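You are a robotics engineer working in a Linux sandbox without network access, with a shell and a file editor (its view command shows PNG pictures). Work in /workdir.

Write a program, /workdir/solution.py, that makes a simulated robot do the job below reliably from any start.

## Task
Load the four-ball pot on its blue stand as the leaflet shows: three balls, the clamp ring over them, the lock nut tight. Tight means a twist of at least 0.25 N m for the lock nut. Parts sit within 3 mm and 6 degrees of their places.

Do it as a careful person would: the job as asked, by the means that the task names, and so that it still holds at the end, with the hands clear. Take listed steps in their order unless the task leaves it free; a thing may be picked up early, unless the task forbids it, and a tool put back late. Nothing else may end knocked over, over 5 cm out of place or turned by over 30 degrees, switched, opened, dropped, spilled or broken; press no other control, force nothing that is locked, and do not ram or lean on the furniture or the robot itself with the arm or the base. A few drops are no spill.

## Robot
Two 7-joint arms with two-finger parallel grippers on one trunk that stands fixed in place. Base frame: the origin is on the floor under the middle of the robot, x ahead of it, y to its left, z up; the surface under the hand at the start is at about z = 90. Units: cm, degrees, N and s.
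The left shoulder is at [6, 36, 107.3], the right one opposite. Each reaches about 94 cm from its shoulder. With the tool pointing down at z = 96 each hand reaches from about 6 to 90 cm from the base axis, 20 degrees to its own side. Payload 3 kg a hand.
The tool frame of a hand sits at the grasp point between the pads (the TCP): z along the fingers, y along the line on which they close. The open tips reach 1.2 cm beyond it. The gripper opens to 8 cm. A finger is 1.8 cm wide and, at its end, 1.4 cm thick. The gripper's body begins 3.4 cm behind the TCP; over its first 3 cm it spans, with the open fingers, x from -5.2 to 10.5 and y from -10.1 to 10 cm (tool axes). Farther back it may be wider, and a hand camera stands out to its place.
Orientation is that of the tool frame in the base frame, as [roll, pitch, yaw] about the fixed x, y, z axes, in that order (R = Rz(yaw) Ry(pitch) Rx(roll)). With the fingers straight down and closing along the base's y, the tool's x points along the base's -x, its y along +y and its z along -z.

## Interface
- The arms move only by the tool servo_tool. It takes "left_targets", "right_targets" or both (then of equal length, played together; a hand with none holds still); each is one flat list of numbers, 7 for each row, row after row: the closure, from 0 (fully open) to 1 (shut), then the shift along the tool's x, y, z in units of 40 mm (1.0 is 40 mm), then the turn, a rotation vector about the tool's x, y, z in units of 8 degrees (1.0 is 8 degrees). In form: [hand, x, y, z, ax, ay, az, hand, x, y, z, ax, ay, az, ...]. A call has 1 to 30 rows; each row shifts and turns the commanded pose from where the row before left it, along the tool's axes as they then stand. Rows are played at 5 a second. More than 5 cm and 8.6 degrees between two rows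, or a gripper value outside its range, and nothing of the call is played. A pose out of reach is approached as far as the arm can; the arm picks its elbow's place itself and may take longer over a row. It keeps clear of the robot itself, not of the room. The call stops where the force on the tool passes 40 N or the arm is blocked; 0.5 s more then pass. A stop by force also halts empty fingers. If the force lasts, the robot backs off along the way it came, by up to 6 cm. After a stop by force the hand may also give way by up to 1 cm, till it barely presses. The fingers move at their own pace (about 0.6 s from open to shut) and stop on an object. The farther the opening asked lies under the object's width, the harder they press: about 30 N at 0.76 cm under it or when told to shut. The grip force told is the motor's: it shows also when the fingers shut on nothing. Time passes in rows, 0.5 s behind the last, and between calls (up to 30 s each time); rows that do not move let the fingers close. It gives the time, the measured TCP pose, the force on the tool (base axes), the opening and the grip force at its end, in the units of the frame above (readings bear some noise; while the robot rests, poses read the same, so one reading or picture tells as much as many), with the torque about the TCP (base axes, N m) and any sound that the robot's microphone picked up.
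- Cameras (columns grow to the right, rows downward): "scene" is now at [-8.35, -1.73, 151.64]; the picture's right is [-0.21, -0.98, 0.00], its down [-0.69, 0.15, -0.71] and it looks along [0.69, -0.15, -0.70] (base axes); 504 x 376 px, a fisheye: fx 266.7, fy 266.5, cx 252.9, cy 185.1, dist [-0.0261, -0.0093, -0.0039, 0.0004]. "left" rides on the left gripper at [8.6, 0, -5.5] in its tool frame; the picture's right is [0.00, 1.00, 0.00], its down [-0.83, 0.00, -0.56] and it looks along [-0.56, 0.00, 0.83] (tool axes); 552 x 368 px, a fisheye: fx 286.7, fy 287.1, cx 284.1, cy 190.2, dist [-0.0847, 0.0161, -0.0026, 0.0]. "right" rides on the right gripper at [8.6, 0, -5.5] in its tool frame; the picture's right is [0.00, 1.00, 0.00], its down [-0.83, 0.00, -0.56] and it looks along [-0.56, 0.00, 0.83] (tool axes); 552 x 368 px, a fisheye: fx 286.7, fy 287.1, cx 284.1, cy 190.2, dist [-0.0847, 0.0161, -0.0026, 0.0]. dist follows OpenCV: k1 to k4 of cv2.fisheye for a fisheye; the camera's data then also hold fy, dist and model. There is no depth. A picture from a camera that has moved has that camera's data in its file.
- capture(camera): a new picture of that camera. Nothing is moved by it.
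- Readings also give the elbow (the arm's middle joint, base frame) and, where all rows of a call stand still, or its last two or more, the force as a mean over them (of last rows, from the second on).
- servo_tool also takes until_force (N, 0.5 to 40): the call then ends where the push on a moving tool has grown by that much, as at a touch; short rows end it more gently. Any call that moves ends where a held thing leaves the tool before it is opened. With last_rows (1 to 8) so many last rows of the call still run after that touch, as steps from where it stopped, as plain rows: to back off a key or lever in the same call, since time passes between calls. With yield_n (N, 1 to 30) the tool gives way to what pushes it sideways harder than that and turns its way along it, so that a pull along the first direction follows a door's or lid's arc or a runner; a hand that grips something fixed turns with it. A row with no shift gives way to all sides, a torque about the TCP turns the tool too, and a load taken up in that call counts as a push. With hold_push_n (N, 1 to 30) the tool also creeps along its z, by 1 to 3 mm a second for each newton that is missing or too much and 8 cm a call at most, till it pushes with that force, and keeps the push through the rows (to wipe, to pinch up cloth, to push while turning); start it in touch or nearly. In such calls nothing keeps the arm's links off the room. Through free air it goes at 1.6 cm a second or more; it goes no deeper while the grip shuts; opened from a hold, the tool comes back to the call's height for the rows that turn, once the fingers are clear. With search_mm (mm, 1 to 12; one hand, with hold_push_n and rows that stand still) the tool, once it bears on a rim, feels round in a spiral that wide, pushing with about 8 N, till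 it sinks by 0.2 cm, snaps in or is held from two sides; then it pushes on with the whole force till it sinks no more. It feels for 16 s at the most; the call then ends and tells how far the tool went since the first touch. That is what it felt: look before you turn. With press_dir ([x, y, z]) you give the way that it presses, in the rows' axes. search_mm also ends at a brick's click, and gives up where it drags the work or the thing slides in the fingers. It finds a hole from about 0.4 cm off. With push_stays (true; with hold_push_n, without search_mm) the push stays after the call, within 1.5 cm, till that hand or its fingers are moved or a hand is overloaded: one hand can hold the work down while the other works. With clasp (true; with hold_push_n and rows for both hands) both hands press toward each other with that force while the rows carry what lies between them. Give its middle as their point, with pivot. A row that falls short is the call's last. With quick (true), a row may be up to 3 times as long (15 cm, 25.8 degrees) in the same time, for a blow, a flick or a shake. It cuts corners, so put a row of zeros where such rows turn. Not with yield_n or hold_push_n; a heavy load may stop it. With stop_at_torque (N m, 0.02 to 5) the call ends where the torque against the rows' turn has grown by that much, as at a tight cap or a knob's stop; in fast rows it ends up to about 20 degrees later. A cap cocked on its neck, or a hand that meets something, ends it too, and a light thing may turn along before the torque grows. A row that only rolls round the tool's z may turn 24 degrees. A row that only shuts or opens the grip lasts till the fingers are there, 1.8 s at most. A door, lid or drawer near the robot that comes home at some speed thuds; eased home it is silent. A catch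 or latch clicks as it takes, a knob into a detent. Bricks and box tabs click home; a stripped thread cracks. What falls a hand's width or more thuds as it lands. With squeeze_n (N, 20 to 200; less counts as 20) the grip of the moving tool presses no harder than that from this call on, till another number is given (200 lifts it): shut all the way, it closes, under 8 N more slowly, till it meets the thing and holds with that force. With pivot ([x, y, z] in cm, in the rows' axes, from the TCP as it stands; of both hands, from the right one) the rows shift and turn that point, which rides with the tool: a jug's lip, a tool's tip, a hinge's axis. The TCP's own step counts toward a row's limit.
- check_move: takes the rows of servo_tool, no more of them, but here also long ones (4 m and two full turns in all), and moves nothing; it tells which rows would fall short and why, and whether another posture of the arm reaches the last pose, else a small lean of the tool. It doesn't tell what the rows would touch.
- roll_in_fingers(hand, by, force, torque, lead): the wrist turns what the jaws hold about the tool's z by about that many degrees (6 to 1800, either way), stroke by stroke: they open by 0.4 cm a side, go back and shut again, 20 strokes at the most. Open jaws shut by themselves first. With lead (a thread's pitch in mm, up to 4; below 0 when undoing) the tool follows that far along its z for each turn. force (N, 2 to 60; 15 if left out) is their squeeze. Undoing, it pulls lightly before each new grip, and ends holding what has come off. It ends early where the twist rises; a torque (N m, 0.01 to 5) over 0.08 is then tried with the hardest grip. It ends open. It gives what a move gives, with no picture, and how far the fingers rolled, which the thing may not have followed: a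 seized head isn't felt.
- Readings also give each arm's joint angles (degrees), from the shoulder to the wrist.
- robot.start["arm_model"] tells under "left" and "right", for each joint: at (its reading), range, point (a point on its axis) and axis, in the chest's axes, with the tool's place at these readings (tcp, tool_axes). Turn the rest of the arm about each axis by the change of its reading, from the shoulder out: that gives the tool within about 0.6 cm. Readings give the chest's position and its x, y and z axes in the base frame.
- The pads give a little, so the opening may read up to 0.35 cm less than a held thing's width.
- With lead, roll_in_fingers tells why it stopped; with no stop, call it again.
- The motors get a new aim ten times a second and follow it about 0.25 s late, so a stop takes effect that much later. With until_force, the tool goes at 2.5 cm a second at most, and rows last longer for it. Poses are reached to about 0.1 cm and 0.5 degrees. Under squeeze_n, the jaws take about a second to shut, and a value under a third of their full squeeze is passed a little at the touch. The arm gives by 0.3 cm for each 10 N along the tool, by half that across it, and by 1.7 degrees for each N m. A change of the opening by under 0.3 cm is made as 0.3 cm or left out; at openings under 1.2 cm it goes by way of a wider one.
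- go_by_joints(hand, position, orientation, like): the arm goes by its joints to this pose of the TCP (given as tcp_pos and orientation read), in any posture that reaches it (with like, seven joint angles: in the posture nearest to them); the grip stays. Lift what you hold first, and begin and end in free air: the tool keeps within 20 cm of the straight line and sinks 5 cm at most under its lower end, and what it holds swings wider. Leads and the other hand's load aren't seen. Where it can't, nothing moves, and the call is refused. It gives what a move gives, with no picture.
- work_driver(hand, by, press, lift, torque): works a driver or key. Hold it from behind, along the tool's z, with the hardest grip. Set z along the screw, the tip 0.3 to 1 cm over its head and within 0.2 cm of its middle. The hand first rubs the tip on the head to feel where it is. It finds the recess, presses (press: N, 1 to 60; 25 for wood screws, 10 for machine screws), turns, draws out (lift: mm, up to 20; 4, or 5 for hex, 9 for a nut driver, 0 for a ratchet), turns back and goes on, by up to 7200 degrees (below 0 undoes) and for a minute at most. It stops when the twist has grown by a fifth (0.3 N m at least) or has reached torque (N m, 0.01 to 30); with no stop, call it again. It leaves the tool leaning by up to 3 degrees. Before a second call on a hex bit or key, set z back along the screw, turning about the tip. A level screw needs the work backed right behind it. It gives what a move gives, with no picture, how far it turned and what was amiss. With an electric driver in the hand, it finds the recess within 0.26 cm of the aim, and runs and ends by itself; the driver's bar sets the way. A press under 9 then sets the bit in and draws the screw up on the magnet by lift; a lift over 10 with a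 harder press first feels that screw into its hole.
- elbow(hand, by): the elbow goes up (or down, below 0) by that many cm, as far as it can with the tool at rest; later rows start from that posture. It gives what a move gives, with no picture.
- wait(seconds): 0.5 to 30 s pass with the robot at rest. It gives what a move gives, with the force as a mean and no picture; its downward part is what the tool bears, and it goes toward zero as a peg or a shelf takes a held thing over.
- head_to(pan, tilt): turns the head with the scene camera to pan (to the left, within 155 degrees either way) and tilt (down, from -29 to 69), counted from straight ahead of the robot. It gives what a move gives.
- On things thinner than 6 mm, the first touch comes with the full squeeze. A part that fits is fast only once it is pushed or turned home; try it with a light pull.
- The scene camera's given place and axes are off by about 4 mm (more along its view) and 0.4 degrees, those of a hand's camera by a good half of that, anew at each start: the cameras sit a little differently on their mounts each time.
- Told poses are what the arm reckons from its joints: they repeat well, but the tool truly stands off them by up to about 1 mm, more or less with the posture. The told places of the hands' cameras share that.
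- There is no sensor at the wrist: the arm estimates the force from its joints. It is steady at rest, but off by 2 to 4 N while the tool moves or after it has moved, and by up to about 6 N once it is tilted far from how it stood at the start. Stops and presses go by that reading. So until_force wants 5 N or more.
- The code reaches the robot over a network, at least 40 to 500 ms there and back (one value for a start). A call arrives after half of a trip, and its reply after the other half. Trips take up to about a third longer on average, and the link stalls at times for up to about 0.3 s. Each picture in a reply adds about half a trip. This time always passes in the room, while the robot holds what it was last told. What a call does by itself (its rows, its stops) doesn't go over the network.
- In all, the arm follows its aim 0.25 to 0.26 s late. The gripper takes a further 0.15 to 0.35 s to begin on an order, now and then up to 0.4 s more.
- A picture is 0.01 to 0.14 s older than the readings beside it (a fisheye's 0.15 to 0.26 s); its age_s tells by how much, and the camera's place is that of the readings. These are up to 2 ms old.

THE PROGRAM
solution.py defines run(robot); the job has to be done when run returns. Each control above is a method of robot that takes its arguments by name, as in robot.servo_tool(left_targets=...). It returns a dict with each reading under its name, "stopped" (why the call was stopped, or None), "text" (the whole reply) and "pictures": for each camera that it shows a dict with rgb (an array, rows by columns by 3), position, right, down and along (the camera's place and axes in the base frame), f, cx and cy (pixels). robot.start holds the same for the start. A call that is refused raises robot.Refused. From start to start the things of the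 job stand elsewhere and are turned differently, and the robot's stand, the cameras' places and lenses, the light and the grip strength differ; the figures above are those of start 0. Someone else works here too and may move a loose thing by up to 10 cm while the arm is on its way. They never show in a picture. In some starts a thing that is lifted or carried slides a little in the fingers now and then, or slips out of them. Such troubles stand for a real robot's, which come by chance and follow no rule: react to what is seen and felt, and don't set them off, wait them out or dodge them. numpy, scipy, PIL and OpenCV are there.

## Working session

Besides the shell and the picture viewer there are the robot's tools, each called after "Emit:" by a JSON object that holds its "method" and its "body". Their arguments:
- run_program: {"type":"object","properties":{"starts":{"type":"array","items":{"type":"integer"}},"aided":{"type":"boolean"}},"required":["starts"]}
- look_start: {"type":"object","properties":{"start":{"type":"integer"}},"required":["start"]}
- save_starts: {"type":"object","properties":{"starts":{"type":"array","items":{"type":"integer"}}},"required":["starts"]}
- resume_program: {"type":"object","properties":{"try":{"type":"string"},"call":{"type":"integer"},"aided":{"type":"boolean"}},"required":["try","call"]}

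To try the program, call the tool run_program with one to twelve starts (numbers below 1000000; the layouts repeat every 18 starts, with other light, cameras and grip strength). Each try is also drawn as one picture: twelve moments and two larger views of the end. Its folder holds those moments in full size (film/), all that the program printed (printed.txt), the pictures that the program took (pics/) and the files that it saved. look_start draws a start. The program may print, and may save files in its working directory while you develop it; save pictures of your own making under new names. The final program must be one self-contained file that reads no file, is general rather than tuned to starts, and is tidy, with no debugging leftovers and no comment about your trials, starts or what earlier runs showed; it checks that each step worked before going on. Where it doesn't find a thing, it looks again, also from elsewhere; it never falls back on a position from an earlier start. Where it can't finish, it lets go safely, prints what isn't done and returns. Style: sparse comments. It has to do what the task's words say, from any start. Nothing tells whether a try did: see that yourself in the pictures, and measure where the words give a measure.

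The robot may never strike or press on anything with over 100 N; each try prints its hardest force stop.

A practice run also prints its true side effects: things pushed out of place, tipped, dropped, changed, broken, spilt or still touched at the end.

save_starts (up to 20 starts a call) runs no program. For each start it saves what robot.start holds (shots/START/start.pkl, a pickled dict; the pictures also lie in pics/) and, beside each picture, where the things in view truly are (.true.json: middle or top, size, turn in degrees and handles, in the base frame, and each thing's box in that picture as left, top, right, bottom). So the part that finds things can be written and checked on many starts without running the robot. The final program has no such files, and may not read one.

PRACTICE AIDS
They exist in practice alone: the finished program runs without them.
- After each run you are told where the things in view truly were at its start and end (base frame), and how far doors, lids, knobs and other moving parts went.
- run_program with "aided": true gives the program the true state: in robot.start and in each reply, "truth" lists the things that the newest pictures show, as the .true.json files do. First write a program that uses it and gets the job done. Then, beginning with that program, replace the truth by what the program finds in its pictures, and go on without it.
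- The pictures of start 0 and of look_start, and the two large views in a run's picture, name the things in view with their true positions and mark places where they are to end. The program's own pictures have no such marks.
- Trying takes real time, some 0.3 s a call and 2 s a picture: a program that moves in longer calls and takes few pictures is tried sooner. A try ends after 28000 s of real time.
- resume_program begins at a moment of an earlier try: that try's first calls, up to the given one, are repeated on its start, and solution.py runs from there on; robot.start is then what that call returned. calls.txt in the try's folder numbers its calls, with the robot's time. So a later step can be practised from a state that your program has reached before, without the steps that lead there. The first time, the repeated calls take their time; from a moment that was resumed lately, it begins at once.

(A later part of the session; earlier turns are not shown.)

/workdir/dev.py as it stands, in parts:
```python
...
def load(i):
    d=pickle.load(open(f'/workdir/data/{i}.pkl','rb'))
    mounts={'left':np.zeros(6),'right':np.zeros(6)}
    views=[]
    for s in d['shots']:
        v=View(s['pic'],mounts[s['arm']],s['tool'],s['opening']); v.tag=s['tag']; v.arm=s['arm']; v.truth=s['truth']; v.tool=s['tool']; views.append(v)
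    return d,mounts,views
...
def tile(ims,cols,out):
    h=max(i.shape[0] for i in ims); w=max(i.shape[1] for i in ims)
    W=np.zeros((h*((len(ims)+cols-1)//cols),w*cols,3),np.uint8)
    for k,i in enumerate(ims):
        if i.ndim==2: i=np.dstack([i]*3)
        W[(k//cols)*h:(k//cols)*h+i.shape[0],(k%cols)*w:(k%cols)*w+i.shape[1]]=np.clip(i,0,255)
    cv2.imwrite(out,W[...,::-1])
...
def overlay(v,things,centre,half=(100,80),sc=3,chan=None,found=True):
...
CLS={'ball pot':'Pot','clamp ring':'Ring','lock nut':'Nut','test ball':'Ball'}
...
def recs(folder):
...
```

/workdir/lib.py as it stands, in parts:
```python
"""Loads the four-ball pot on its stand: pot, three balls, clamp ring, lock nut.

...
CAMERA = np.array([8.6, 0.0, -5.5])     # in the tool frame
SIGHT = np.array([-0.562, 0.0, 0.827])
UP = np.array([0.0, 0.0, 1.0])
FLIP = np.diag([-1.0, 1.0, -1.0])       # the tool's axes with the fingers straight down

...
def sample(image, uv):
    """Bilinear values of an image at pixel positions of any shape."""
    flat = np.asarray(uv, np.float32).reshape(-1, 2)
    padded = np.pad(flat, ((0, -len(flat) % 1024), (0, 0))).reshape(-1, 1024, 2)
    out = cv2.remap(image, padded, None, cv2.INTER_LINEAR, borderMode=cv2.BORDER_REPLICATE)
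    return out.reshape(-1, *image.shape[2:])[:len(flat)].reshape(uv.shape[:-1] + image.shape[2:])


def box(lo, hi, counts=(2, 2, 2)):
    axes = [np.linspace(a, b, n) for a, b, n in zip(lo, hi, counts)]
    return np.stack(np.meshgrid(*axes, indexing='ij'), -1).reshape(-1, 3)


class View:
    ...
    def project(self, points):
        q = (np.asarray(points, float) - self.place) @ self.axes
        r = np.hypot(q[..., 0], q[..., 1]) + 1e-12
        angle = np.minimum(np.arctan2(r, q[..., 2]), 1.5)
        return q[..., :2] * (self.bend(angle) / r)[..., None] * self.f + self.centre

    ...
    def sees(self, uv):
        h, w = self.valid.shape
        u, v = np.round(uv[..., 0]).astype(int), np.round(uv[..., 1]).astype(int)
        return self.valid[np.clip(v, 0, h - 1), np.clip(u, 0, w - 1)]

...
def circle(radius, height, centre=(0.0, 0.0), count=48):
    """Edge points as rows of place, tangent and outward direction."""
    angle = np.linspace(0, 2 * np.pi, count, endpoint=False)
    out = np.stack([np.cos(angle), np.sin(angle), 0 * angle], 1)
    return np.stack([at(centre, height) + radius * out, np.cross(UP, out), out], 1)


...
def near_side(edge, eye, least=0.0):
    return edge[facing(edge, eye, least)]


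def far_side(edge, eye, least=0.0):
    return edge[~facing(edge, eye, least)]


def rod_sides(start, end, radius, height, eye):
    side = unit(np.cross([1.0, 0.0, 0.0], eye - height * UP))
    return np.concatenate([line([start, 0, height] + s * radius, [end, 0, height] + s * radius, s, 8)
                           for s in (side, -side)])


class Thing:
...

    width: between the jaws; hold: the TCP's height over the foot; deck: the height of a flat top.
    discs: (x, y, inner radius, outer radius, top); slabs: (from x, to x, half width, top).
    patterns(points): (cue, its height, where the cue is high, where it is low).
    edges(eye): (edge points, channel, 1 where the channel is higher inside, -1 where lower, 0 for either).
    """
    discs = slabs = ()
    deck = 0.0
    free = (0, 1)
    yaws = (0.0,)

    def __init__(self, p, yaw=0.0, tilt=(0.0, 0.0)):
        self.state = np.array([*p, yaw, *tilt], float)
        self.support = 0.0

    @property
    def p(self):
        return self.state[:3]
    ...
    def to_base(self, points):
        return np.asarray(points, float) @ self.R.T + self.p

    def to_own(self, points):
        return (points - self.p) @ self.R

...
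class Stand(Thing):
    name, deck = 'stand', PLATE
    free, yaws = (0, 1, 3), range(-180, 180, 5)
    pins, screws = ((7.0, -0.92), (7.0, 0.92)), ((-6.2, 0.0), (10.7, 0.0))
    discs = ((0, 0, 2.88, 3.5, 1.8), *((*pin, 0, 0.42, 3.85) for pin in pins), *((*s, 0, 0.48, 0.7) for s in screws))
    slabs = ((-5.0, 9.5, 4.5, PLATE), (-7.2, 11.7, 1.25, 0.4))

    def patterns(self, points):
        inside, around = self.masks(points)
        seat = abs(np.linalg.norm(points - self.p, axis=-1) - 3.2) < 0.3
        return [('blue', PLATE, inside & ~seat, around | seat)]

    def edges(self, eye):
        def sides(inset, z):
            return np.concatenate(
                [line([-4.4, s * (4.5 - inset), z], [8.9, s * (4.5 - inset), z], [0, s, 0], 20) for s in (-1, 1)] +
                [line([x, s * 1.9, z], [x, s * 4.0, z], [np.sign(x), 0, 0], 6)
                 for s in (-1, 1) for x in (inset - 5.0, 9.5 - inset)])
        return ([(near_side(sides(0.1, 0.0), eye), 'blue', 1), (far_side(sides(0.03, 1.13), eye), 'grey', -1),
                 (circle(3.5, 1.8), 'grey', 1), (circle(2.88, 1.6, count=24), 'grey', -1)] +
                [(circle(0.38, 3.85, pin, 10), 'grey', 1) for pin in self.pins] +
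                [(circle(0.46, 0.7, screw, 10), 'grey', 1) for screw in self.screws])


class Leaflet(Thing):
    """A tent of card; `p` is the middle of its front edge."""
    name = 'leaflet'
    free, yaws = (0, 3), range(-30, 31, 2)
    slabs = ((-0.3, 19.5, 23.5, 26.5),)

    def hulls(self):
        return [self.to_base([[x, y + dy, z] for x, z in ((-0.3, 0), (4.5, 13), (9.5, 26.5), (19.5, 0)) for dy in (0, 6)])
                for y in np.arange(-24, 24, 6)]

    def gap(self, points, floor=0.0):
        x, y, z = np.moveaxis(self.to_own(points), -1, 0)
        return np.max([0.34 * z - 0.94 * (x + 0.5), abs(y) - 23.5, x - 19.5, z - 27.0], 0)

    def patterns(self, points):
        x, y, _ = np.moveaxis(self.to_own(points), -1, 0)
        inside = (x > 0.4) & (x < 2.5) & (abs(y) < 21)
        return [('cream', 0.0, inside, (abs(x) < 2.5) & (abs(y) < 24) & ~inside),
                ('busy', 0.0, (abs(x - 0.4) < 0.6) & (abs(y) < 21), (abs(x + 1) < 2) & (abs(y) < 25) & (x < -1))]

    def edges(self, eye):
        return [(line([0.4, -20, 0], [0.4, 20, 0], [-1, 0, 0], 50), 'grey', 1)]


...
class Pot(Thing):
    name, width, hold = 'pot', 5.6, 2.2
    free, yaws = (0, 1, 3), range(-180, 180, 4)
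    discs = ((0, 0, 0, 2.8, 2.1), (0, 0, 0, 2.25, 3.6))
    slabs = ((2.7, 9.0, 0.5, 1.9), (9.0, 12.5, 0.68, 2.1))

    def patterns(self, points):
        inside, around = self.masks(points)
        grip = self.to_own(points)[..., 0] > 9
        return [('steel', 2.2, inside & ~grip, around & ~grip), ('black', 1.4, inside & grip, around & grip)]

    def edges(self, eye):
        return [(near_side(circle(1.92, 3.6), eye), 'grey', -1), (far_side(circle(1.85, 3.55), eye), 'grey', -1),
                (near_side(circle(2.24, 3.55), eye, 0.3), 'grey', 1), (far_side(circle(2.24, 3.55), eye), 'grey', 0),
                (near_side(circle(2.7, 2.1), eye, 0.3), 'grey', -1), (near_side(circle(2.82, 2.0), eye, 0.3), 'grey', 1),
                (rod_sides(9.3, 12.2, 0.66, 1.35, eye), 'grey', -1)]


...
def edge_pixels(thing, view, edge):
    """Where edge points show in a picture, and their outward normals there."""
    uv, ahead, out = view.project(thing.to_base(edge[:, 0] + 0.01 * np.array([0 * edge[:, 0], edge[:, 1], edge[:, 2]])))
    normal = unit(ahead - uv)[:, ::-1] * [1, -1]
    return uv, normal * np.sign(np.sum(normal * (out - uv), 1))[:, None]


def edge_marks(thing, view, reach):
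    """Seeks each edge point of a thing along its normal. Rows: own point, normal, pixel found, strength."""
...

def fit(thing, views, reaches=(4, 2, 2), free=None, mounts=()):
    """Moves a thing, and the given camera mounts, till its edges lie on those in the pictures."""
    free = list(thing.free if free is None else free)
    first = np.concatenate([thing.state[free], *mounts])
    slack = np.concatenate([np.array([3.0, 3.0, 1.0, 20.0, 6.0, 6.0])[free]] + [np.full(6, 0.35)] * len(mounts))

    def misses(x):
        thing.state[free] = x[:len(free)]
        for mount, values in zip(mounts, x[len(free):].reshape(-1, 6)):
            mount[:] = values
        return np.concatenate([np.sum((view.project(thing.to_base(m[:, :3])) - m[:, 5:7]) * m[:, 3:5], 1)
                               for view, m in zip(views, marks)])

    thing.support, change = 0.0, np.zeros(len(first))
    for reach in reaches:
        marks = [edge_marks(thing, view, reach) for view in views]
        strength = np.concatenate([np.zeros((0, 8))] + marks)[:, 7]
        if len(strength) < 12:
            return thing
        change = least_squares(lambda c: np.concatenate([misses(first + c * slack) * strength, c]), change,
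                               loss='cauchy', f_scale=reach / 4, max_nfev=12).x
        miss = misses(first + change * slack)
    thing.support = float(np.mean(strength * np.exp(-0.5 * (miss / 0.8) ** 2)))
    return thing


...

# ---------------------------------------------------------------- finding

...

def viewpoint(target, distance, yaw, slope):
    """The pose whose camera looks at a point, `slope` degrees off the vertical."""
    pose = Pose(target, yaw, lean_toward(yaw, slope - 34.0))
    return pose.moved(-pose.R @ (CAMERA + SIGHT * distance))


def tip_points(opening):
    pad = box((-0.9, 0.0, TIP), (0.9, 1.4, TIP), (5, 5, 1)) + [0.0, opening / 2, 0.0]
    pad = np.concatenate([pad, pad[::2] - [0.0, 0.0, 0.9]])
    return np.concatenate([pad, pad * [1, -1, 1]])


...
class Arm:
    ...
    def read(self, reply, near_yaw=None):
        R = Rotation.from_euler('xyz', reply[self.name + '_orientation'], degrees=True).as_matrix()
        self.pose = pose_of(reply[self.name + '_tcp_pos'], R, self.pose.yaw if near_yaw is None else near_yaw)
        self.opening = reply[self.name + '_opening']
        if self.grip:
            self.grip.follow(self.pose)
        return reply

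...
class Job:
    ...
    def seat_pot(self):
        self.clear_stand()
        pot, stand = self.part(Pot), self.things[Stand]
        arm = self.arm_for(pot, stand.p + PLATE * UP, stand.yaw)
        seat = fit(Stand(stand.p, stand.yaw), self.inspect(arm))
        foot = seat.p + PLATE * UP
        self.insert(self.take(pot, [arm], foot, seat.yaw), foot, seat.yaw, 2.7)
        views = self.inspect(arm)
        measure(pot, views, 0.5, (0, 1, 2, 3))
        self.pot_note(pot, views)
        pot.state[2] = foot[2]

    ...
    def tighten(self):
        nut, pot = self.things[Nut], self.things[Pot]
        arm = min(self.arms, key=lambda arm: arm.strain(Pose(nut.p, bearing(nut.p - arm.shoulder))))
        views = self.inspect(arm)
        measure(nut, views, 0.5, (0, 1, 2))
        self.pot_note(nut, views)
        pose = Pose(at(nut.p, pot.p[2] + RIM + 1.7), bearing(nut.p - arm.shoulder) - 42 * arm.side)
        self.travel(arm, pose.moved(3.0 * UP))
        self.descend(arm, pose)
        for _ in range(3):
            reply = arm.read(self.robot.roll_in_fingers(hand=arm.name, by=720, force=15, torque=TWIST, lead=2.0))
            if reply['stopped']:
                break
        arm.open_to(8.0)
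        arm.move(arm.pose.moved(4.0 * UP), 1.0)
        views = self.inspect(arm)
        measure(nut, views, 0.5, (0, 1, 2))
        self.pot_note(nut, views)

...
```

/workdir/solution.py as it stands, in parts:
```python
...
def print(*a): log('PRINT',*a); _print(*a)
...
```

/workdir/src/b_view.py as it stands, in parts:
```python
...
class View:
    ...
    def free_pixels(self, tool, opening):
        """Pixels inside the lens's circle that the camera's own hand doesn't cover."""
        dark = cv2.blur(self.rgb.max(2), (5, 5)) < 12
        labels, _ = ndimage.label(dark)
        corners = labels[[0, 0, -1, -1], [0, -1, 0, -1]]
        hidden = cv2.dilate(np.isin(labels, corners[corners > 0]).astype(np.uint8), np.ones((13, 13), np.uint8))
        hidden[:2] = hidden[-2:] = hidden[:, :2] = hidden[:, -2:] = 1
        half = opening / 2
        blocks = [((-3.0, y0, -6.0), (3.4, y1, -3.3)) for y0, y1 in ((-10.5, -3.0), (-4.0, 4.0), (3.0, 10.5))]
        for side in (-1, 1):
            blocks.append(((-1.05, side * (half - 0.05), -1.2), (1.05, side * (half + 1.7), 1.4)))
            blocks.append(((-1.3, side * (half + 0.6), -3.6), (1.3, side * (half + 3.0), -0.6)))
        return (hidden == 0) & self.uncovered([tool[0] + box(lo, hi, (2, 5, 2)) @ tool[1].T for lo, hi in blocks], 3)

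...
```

View /workdir/v/a.png

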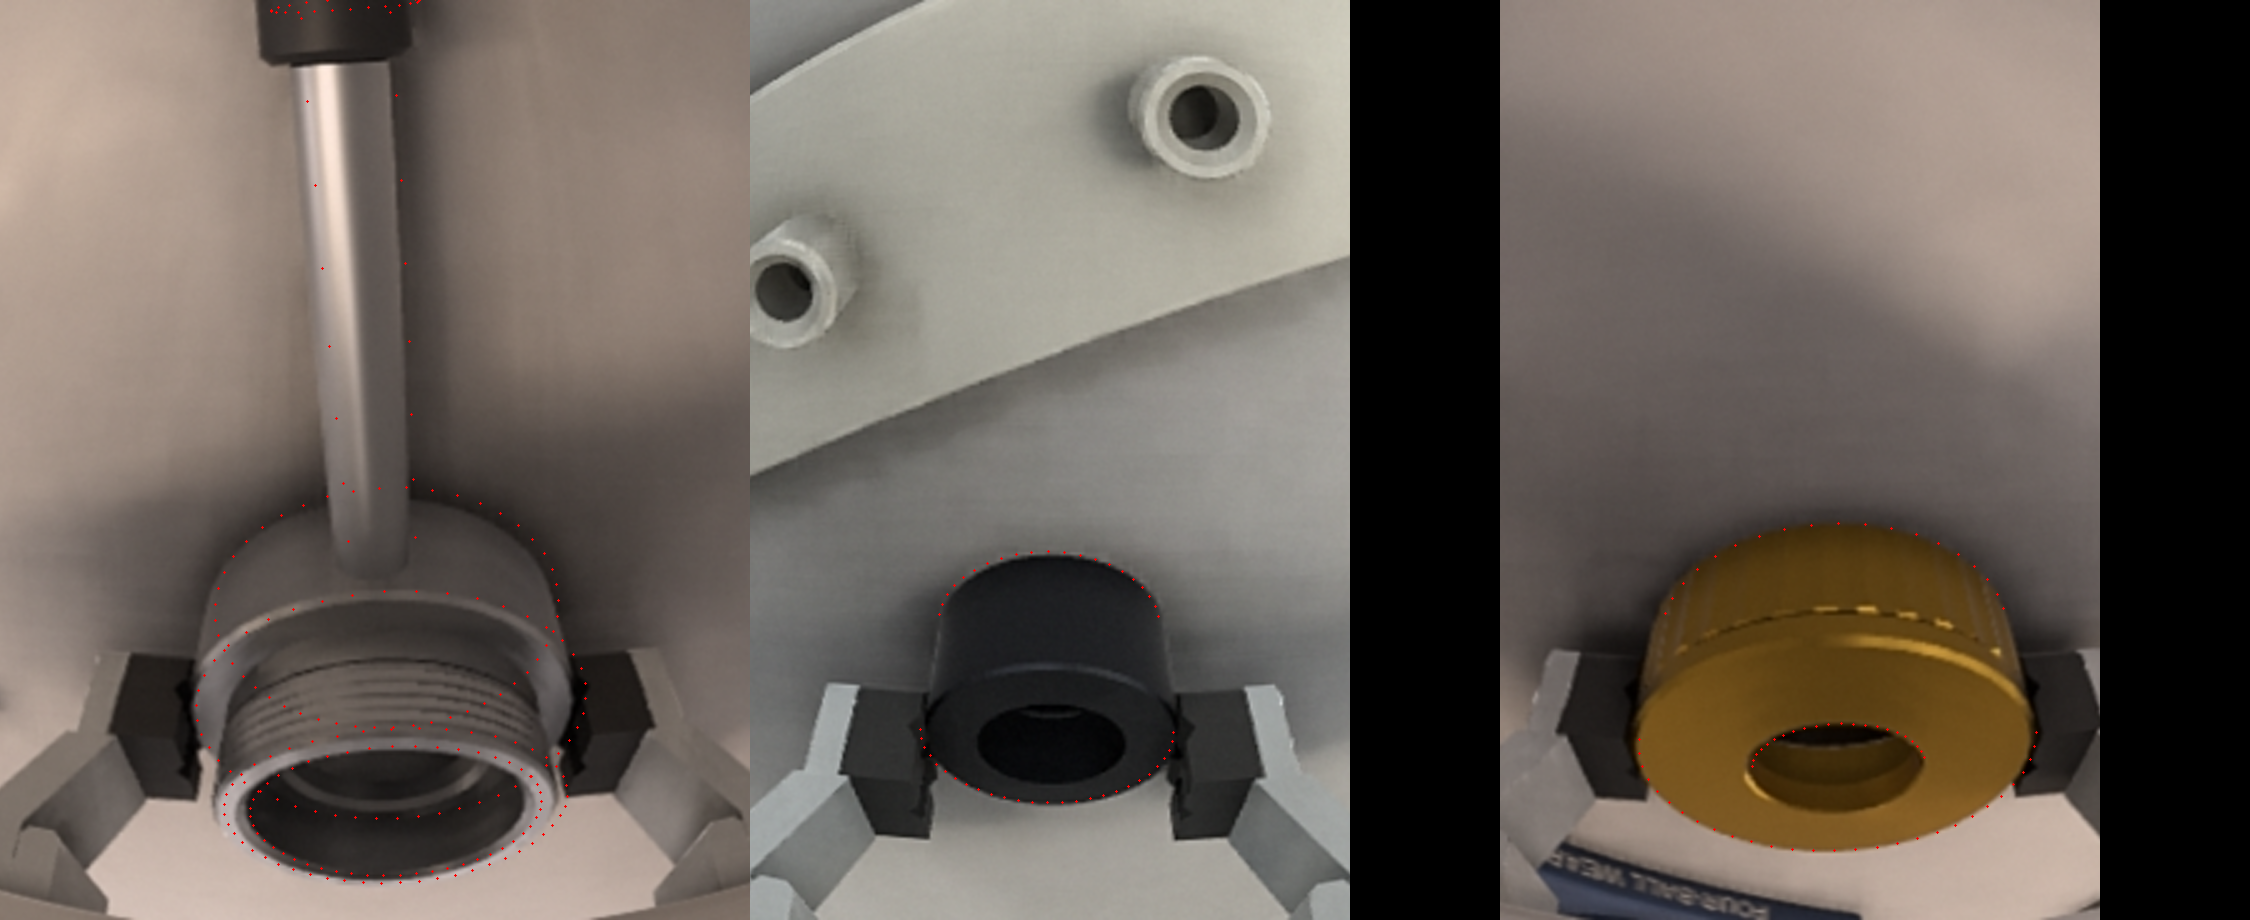

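```bash
cd /workdir; cat > t14.py <<'EOF'
from dev import *
R=recs('013_start0')
ims=[]
for i in (0,1,13,17):
    v=R[i]['V'][-1]; im=v.rgb.copy()
    e=v.valid^ndimage.binary_erosion(v.valid); im[e]=(0,255,0)
    ims.append(cv2.resize(im[150:],None,fx=1.7,fy=1.7,interpolation=cv2.INTER_CUBIC))
tile(ims,2,'v/a.png')
import json
for i in range(18):
    d=pickle.load(open(f'data/{i}.pkl','rb'))
    print(i,{(t['name'],t['tilt']) for s in d['shots'] for t in s['truth'] if t['name'] in CLS and t['name']!='test ball' and t['tilt']!=0},end=' ')
EOF
python3 t14.py; grep -n "" runs/013_start0/calls.txt | sed -n '1,3p;196,212p' | cut -c1-200
```

```text
0 set() 1 set() 2 set() 3 set() 4 set() 5 set() 6 set() 7 set() 8 set() 9 set() 10 set() 11 set() 12 set() 13 set() 14 set() 15 set() 16 set() 17 set() 1:1 1.0 s servo_tool
2:2 3.7 s servo_tool
3:3 6.2 s servo_tool
196:196 367.5 s capture
197:197 369.8 s servo_tool
198:198 372.7 s servo_tool
199:199 425.4 s roll_in_fingers
200:200 465.2 s roll_in_fingers
201:201 466.6 s servo_tool
202:202 468.1 s servo_tool
203:203 469.2 s servo_tool
204:204 471.9 s servo_tool
205:205 472.1 s capture
206:206 475.0 s servo_tool
207:207 475.2 s capture
208:208 478.1 s servo_tool
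209:209 478.3 s capture
210:210 482.8 s servo_tool
211:211 483.7 s servo_tool
```

View /workdir/v/a.png

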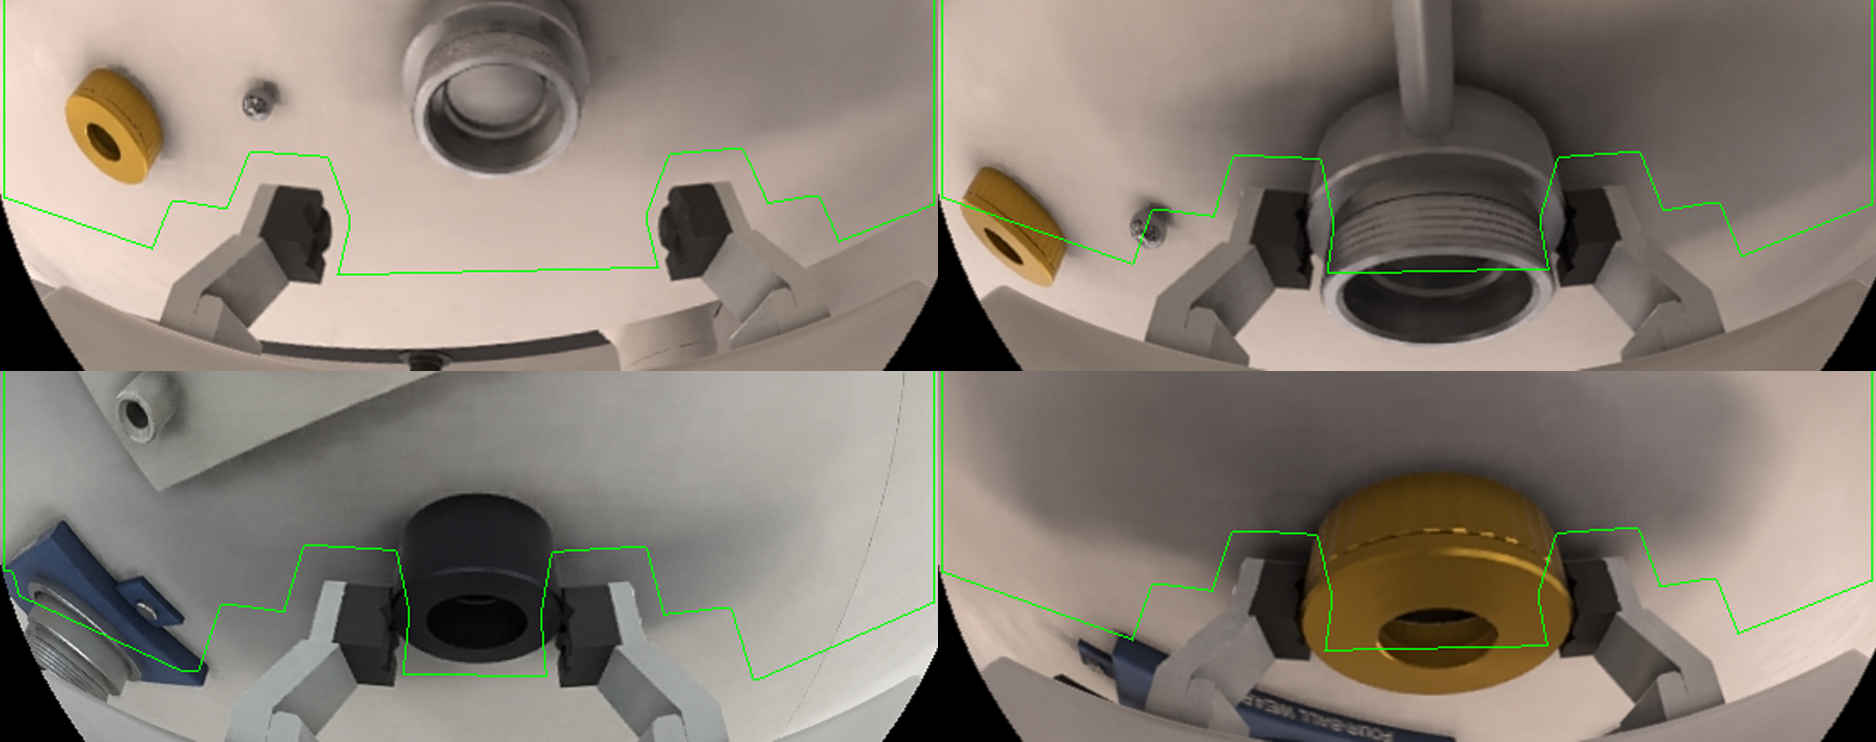

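```bash
cd /workdir; python3 - <<'EOF'
import re
p='src/b_view.py'; s=open(p).read()
s=s.replace("""        blocks = [((-3.0, y0, -6.0), (3.4, y1, -3.3)) for y0, y1 in ((-10.5, -3.0), (-4.0, 4.0), (3.0, 10.5))]
""","""        blocks = [((-3.0, y, -6.0), (2.0, y + 3.0, -3.4)) for y in np.arange(-10.5, 10, 3.0)]
""")
s=s.replace("""((-1.05, side * (half - 0.05), -1.2), (1.05, side * (half + 1.7), 1.4))""","""((-1.0, side * half, -1.2), (1.0, side * (half + 1.6), 1.2))""")
open(p,'w').write(s)
EOF
python3 t14.py >/dev/null
```

```text
(no output)
```

View /workdir/v/a.png

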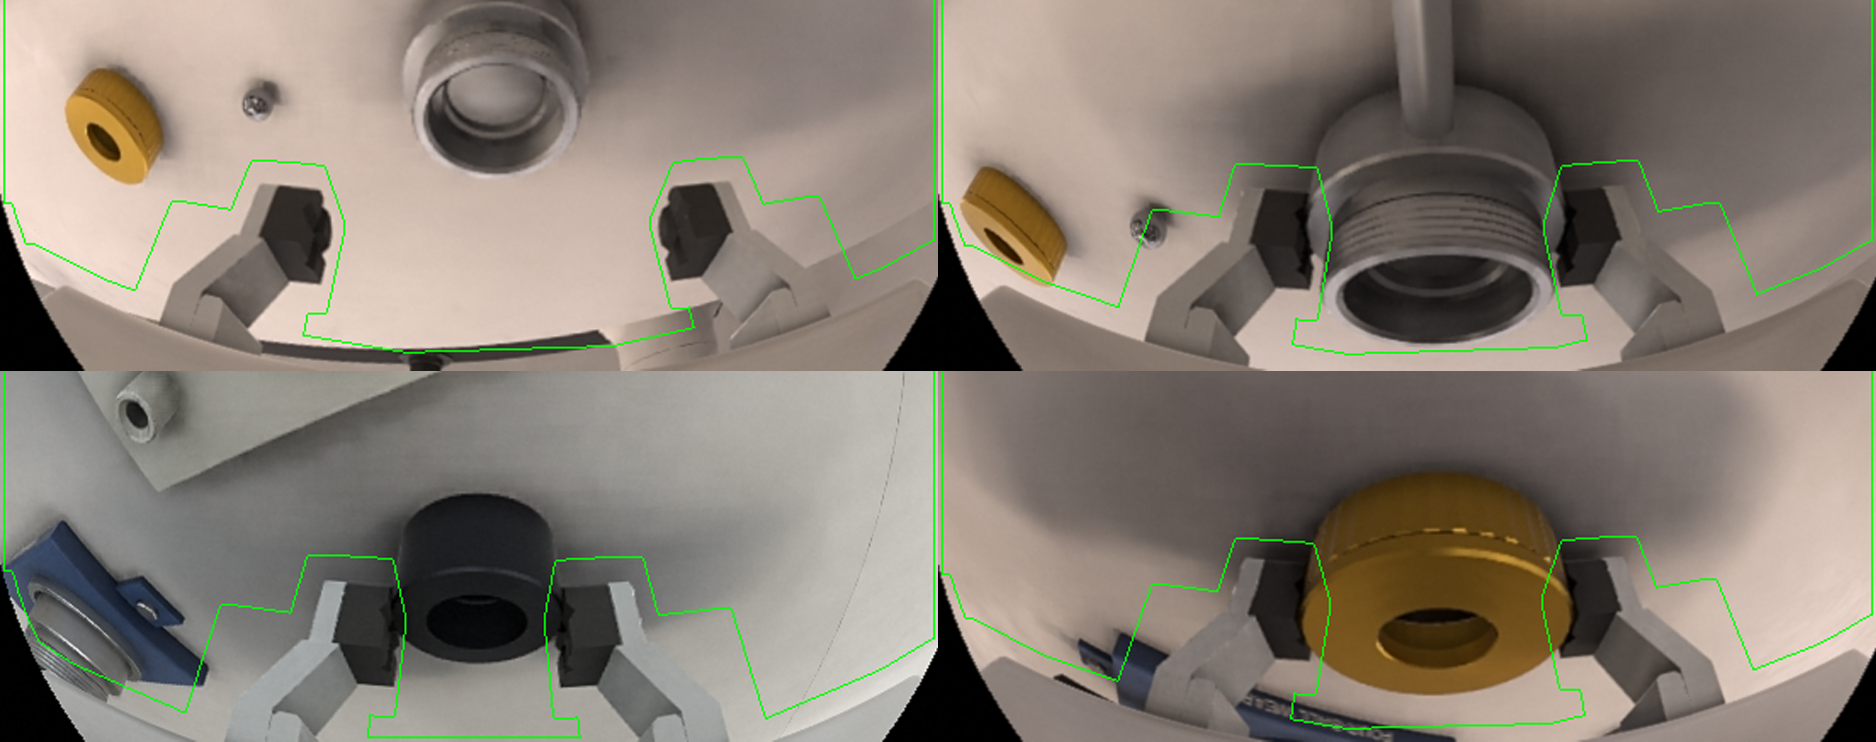

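```bash
cd /workdir; python3 - <<'EOF'
p='src/c_shapes.py'; s=open(p).read()
a=s.index('def fit(thing'); b=s.index('# ---------------------------------------------------------------- finding')
s=s[:a]+'''def fit(thing, views, reaches=(4, 2, 2), moves=None, mounts=()):
    """Moves a thing, and the given camera mounts, till its edges lie on those in the pictures.

    moves: the changes of the thing's state that may be mixed, one a row, each of a likely size.
    """
    moves = thing.moves if moves is None else moves
    first, first_mounts = thing.state.copy(), np.array(mounts)

    def misses(change):
        thing.state[:] = first + change[:len(moves)] @ moves
        for mount, old, values in zip(mounts, first_mounts, change[len(moves):].reshape(-1, 6)):
            mount[:] = old + 0.35 * values
        return np.concatenate([np.sum((view.project(thing.to_base(m[:, :3])) - m[:, 5:7]) * m[:, 3:5], 1)
                               for view, m in zip(views, marks)])

    thing.support, change = 0.0, np.zeros(len(moves) + 6 * len(mounts))
    for reach in reaches:
        marks = [edge_marks(thing, view, reach) for view in views]
        strength = np.concatenate([np.zeros((0, 8))] + marks)[:, 7]
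        if len(strength) < 12:
            return thing
        change = least_squares(lambda c: np.concatenate([misses(c) * strength, c]), change,
                               loss='cauchy', f_scale=reach / 4, max_nfev=12).x
        miss = misses(change)
    thing.support = float(np.mean(strength * np.exp(-0.5 * (miss / 0.8) ** 2)))
    return thing


def jump_to_edges(thing, views, changes):
    """Makes that change to a thing's state after which the pictures show most of its edges."""
    states = thing.state + changes
    turns = (Rotation.from_rotvec(np.pad(states[:, 4:], ((0, 0), (0, 1))), degrees=True) *
             Rotation.from_rotvec(states[:, 3:4] * UP, degrees=True)).as_matrix()
    score = -0.2 * np.linalg.norm(changes[:, 3:], axis=1)
    for view in views:
        for edge, channel, sign in thing.edges(thing.to_own(view.place)):
            if len(edge):
                _, normal = edge_pixels(thing, view, edge)
                uv = view.project(edge[:, 0] @ turns.transpose(0, 2, 1) + states[:, None, :3])
                image = getattr(view, channel)
                fall = np.tanh((sample(image, uv - normal) - sample(image, uv + normal)) / 0.08)
                score += np.sum((fall * sign if sign else abs(fall)) * view.sees(uv), 1)
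    thing.state[:] = states[np.argmax(score)]


def measure(thing, views, span=1.0, moves=None):
    """Finds a thing's exact place from one that is right within the span."""
    free = thing.moves.any(0)
    jump_to_edges(thing, views, np.pad(box((-span, -span, 0), (span, span, 0), (21, 21, 1)), ((0, 0), (0, 3))) * free)
    if free[3]:
        jump_to_edges(thing, views, np.linspace(-12, 12, 49)[:, None] * np.eye(6)[3])
    return fit(thing, views, (3, 2, 2), moves)


'''+s[b:]
s=s.replace("    free = (0, 1)\n","    moves = MOVES[:2]\n")
s=s.replace("free, yaws = (0, 1, 3),","moves, yaws = MOVES[[0, 1, 3]],").replace("free, yaws = (0, 3),","moves, yaws = MOVES[[0, 3]],")
s=s.replace("""                (rod_sides(9.3, 12.2, 0.66, 1.35, eye), 'grey', -1)]""","""                (rod_sides(4.5, 8.0, 0.44, 1.35, eye), 'grey', 0), (rod_sides(8.8, 12.2, 0.66, 1.35, eye), 'grey', -1)]""")
s=s.replace("slabs = ((2.7, 9.0, 0.5, 1.9), (9.0, 12.5, 0.68, 2.1))","slabs = ((2.7, 8.5, 0.5, 1.9), (8.5, 12.5, 0.68, 2.1))").replace("self.to_own(points)[..., 0] > 9","self.to_own(points)[..., 0] > 8.5")
open(p,'w').write(s)
p='src/a_head.py'; s=open(p).read()
s=s.replace("SIGHT = np.array([-0.562, 0.0, 0.827])\n","")
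s=s.replace("FLIP = np","MOVES = np.diag([3.0, 3.0, 1.0, 20.0, 6.0, 6.0])  # likely changes of x, y, z, yaw and tilt\nFLIP = np")
open(p,'w').write(s)
p='src/d_arm.py'; s=open(p).read()
a=s.index('def viewpoint'); b=s.index('def tip_points')
s=s[:a]+s[b:]
open(p,'w').write(s)
p='src/f_job.py'; s=open(p).read()
s=s.replace("0.5, (0, 1, 2, 3))","0.5, MOVES[:4])").replace("0.5, (0, 1, 2))","0.5, MOVES[:3])")
open(p,'w').write(s)
EOF
cat > t15.py <<'EOF'
from dev import *
import lib
R=recs('013_start0')
def edges_with(r,h,x0):
    def e(self,eye):
        return [(near_side(circle(1.92, 3.6), eye), 'grey', -1), (far_side(circle(1.85, 3.55), eye), 'grey', -1),
                (near_side(circle(2.24, 3.55), eye, 0.3), 'grey', 1), (far_side(circle(2.24, 3.55), eye), 'grey', 0),
                (near_side(circle(2.7, 2.1), eye, 0.3), 'grey', -1), (near_side(circle(2.82, 2.0), eye, 0.3), 'grey', 1),
                (rod_sides(4.5, 8.0, r, h, eye), 'grey', 0), (rod_sides(8.8, 12.2, 0.66, h, eye), 'grey', -1)]
    return e
for i in (0,1,2,3,4,11,15):
    V=R[i]['V']; t=R[i]['thing']
    measure(t,V,0.5); print(i,t.state.round(2),round(t.support,2),[(x['centre'],x['yaw'],x['tilt']) for x in V[-1].truth if x['name']=='ball pot'])
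    for v in V:
        eye=t.to_own(v.place); out=[]
        for edge,ch,sg in t.edges(eye):
            class T(Pot):
                def edges(s,e): return [(edge,ch,sg)]
            m=edge_marks(T(t.p,t.yaw,t.state[4:]),v,3)
            if len(m):
                miss=np.sum((m[:,5:7]-v.project(t.to_base(m[:,:3])))*m[:,3:5],1)*np.linalg.norm(t.to_base(m[:,:3])-v.place,axis=1)/287
                out.append('%d:%.3f/%.3f(%.1f)'%(len(m),np.median(miss),np.std(miss),m[:,7].mean()))
            else: out.append('-')
        print('    ',*out)
EOF
python3 t15.py
```

```text
0 [ 49.62 -26.28  90.   -13.93   0.     0.  ] 0.52 [([54.4, -27.5, 91.8], -13.0, 0)]
     20:0.030/0.025(1.0) 28:0.101/0.050(1.0) 16:-0.081/0.021(1.0) 28:-0.175/0.080(1.0) 14:-0.013/0.116(0.7) 14:-0.020/0.089(0.9) 16:-0.044/0.065(1.0) 6:0.008/0.026(1.0)
     20:0.019/0.030(1.0) 28:0.117/0.080(1.0) 16:-0.068/0.038(1.0) 28:-0.111/0.056(1.0) 14:0.004/0.042(0.9) 14:-0.018/0.023(0.9) 16:-0.040/0.017(1.0) 4:0.016/0.083(1.0)
1 [ 49.65 -26.24  90.   -13.7    0.     0.  ] 0.54 [([54.4, -27.5, 91.8], -13.0, 0)]
     21:-0.017/0.021(1.0) 27:0.116/0.075(1.0) 15:-0.095/0.040(1.0) 24:-0.028/0.048(1.0) 14:0.036/0.020(0.9) 14:-0.003/0.004(1.0) 16:0.001/0.036(1.0) 2:0.023/0.035(1.0)
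2 [ 65.07  -6.12  93.83 -86.44   0.1   -0.4 ] 0.6 [([65.3, -11.0, 95.6], -86.0, 0)]
     21:-0.018/0.027(1.0) 27:-0.010/0.072(1.0) 15:-0.015/0.049(1.0) 24:-0.019/0.058(1.0) 14:0.037/0.005(1.0) 14:-0.002/0.009(0.9) 16:0.018/0.008(1.0) 2:-0.011/0.001(1.0)
3 [ 64.94  -6.43  93.9  -83.68  -0.     0.  ] 0.35 [([65.3, -10.8, 96.5], -86.0, 9)]
     20:-0.005/0.045(0.8) 28:0.022/0.067(0.8) 14:0.009/0.041(0.9) 21:0.001/0.057(1.0) 14:-0.006/0.032(0.0) 14:-0.005/0.047(0.1) 16:-0.031/0.030(0.8) -
4 [ 64.92  -5.93  91.33 -89.17   0.     0.  ] 0.58 [([65.0, -10.8, 93.0], -90.0, 0)]
     21:0.019/0.043(1.0) 27:-0.075/0.036(1.0) 15:0.002/0.017(1.0) 28:-0.023/0.077(1.0) 15:0.001/0.025(1.0) 15:0.009/0.024(1.0) 16:-0.010/0.075(1.0) 16:-0.037/0.064(1.0)
     20:-0.017/0.072(0.9) 27:0.023/0.040(1.0) 16:-0.054/0.037(1.0) 28:-0.016/0.073(1.0) 15:-0.026/0.071(0.8) 14:-0.027/0.071(0.9) 16:0.014/0.052(1.0) 16:-0.038/0.027(0.8)
     21:0.058/0.061(1.0) 27:0.063/0.048(1.0) 15:-0.093/0.041(1.0) 28:-0.015/0.095(1.0) 15:-0.094/0.067(0.5) 15:-0.046/0.040(1.0) 16:-0.018/0.055(1.0) 9:-0.046/0.017(0.8)
11 [ 65.08  -5.95  91.2  -89.76   0.     0.  ] 0.69 [([65.0, -10.8, 93.0], -90.0, 0)]
     20:-0.054/0.045(1.0) 27:0.024/0.044(1.0) 15:-0.053/0.025(1.0) 28:0.043/0.072(1.0) 15:-0.038/0.015(1.0) 14:-0.052/0.013(1.0) 16:0.042/0.070(1.0) 16:0.020/0.073(1.0)
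     20:-0.018/0.023(1.0) 28:-0.018/0.016(1.0) 16:-0.005/0.013(1.0) 28:0.016/0.086(1.0) 14:-0.007/0.012(1.0) 14:-0.010/0.010(1.0) 16:-0.010/0.036(1.0) 16:0.021/0.013(1.0)
     20:-0.039/0.045(1.0) 27:-0.012/0.034(1.0) 16:-0.011/0.048(0.9) 28:0.033/0.083(1.0) 15:-0.003/0.023(1.0) 14:-0.020/0.022(1.0) 16:-0.016/0.090(1.0) 16:0.012/0.086(1.0)
15 [ 64.98  -5.83  91.2  -89.54   0.     0.  ] 0.43 [([65.0, -10.8, 93.0], -90.0, 0)]
     21:0.073/0.107(1.0) 27:-0.035/0.120(0.7) 15:-0.018/0.095(1.0) 28:-0.021/0.146(0.9) 15:-0.000/0.098(1.0) 15:-0.002/0.094(1.0) 16:-0.006/0.048(1.0) 16:-0.017/0.026(0.9)
     20:0.035/0.079(1.0) 27:0.006/0.114(0.7) 16:0.024/0.080(1.0) 28:-0.075/0.163(0.9) 15:0.050/0.096(0.7) 14:0.021/0.080(0.9) 16:-0.006/0.073(1.0) 16:0.008/0.098(0.8)
     21:-0.002/0.015(1.0) 27:0.077/0.126(0.8) 16:-0.027/0.030(1.0) 28:0.004/0.130(0.9) 15:-0.020/0.062(0.8) 15:-0.012/0.060(0.9) 16:-0.008/0.037(1.0) 10:-0.036/0.030(0.8)
```

```bash
cd /workdir; cat > t16.py <<'EOF'
from dev import *
R=recs('013_start0')
ims=[]
for i,k in ((0,0),(0,1),(1,0),(2,0),(11,0),(11,1)):
    V=R[i]['V']; t=R[i]['thing']
    measure(t,V,0.5)
    ims.append(overlay(V[k],[t],t.p+2.8*UP,half=(85,85),sc=4))
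tile(ims,3,'v/a.png')
EOF
python3 t16.py
```

```text
(no output)
```

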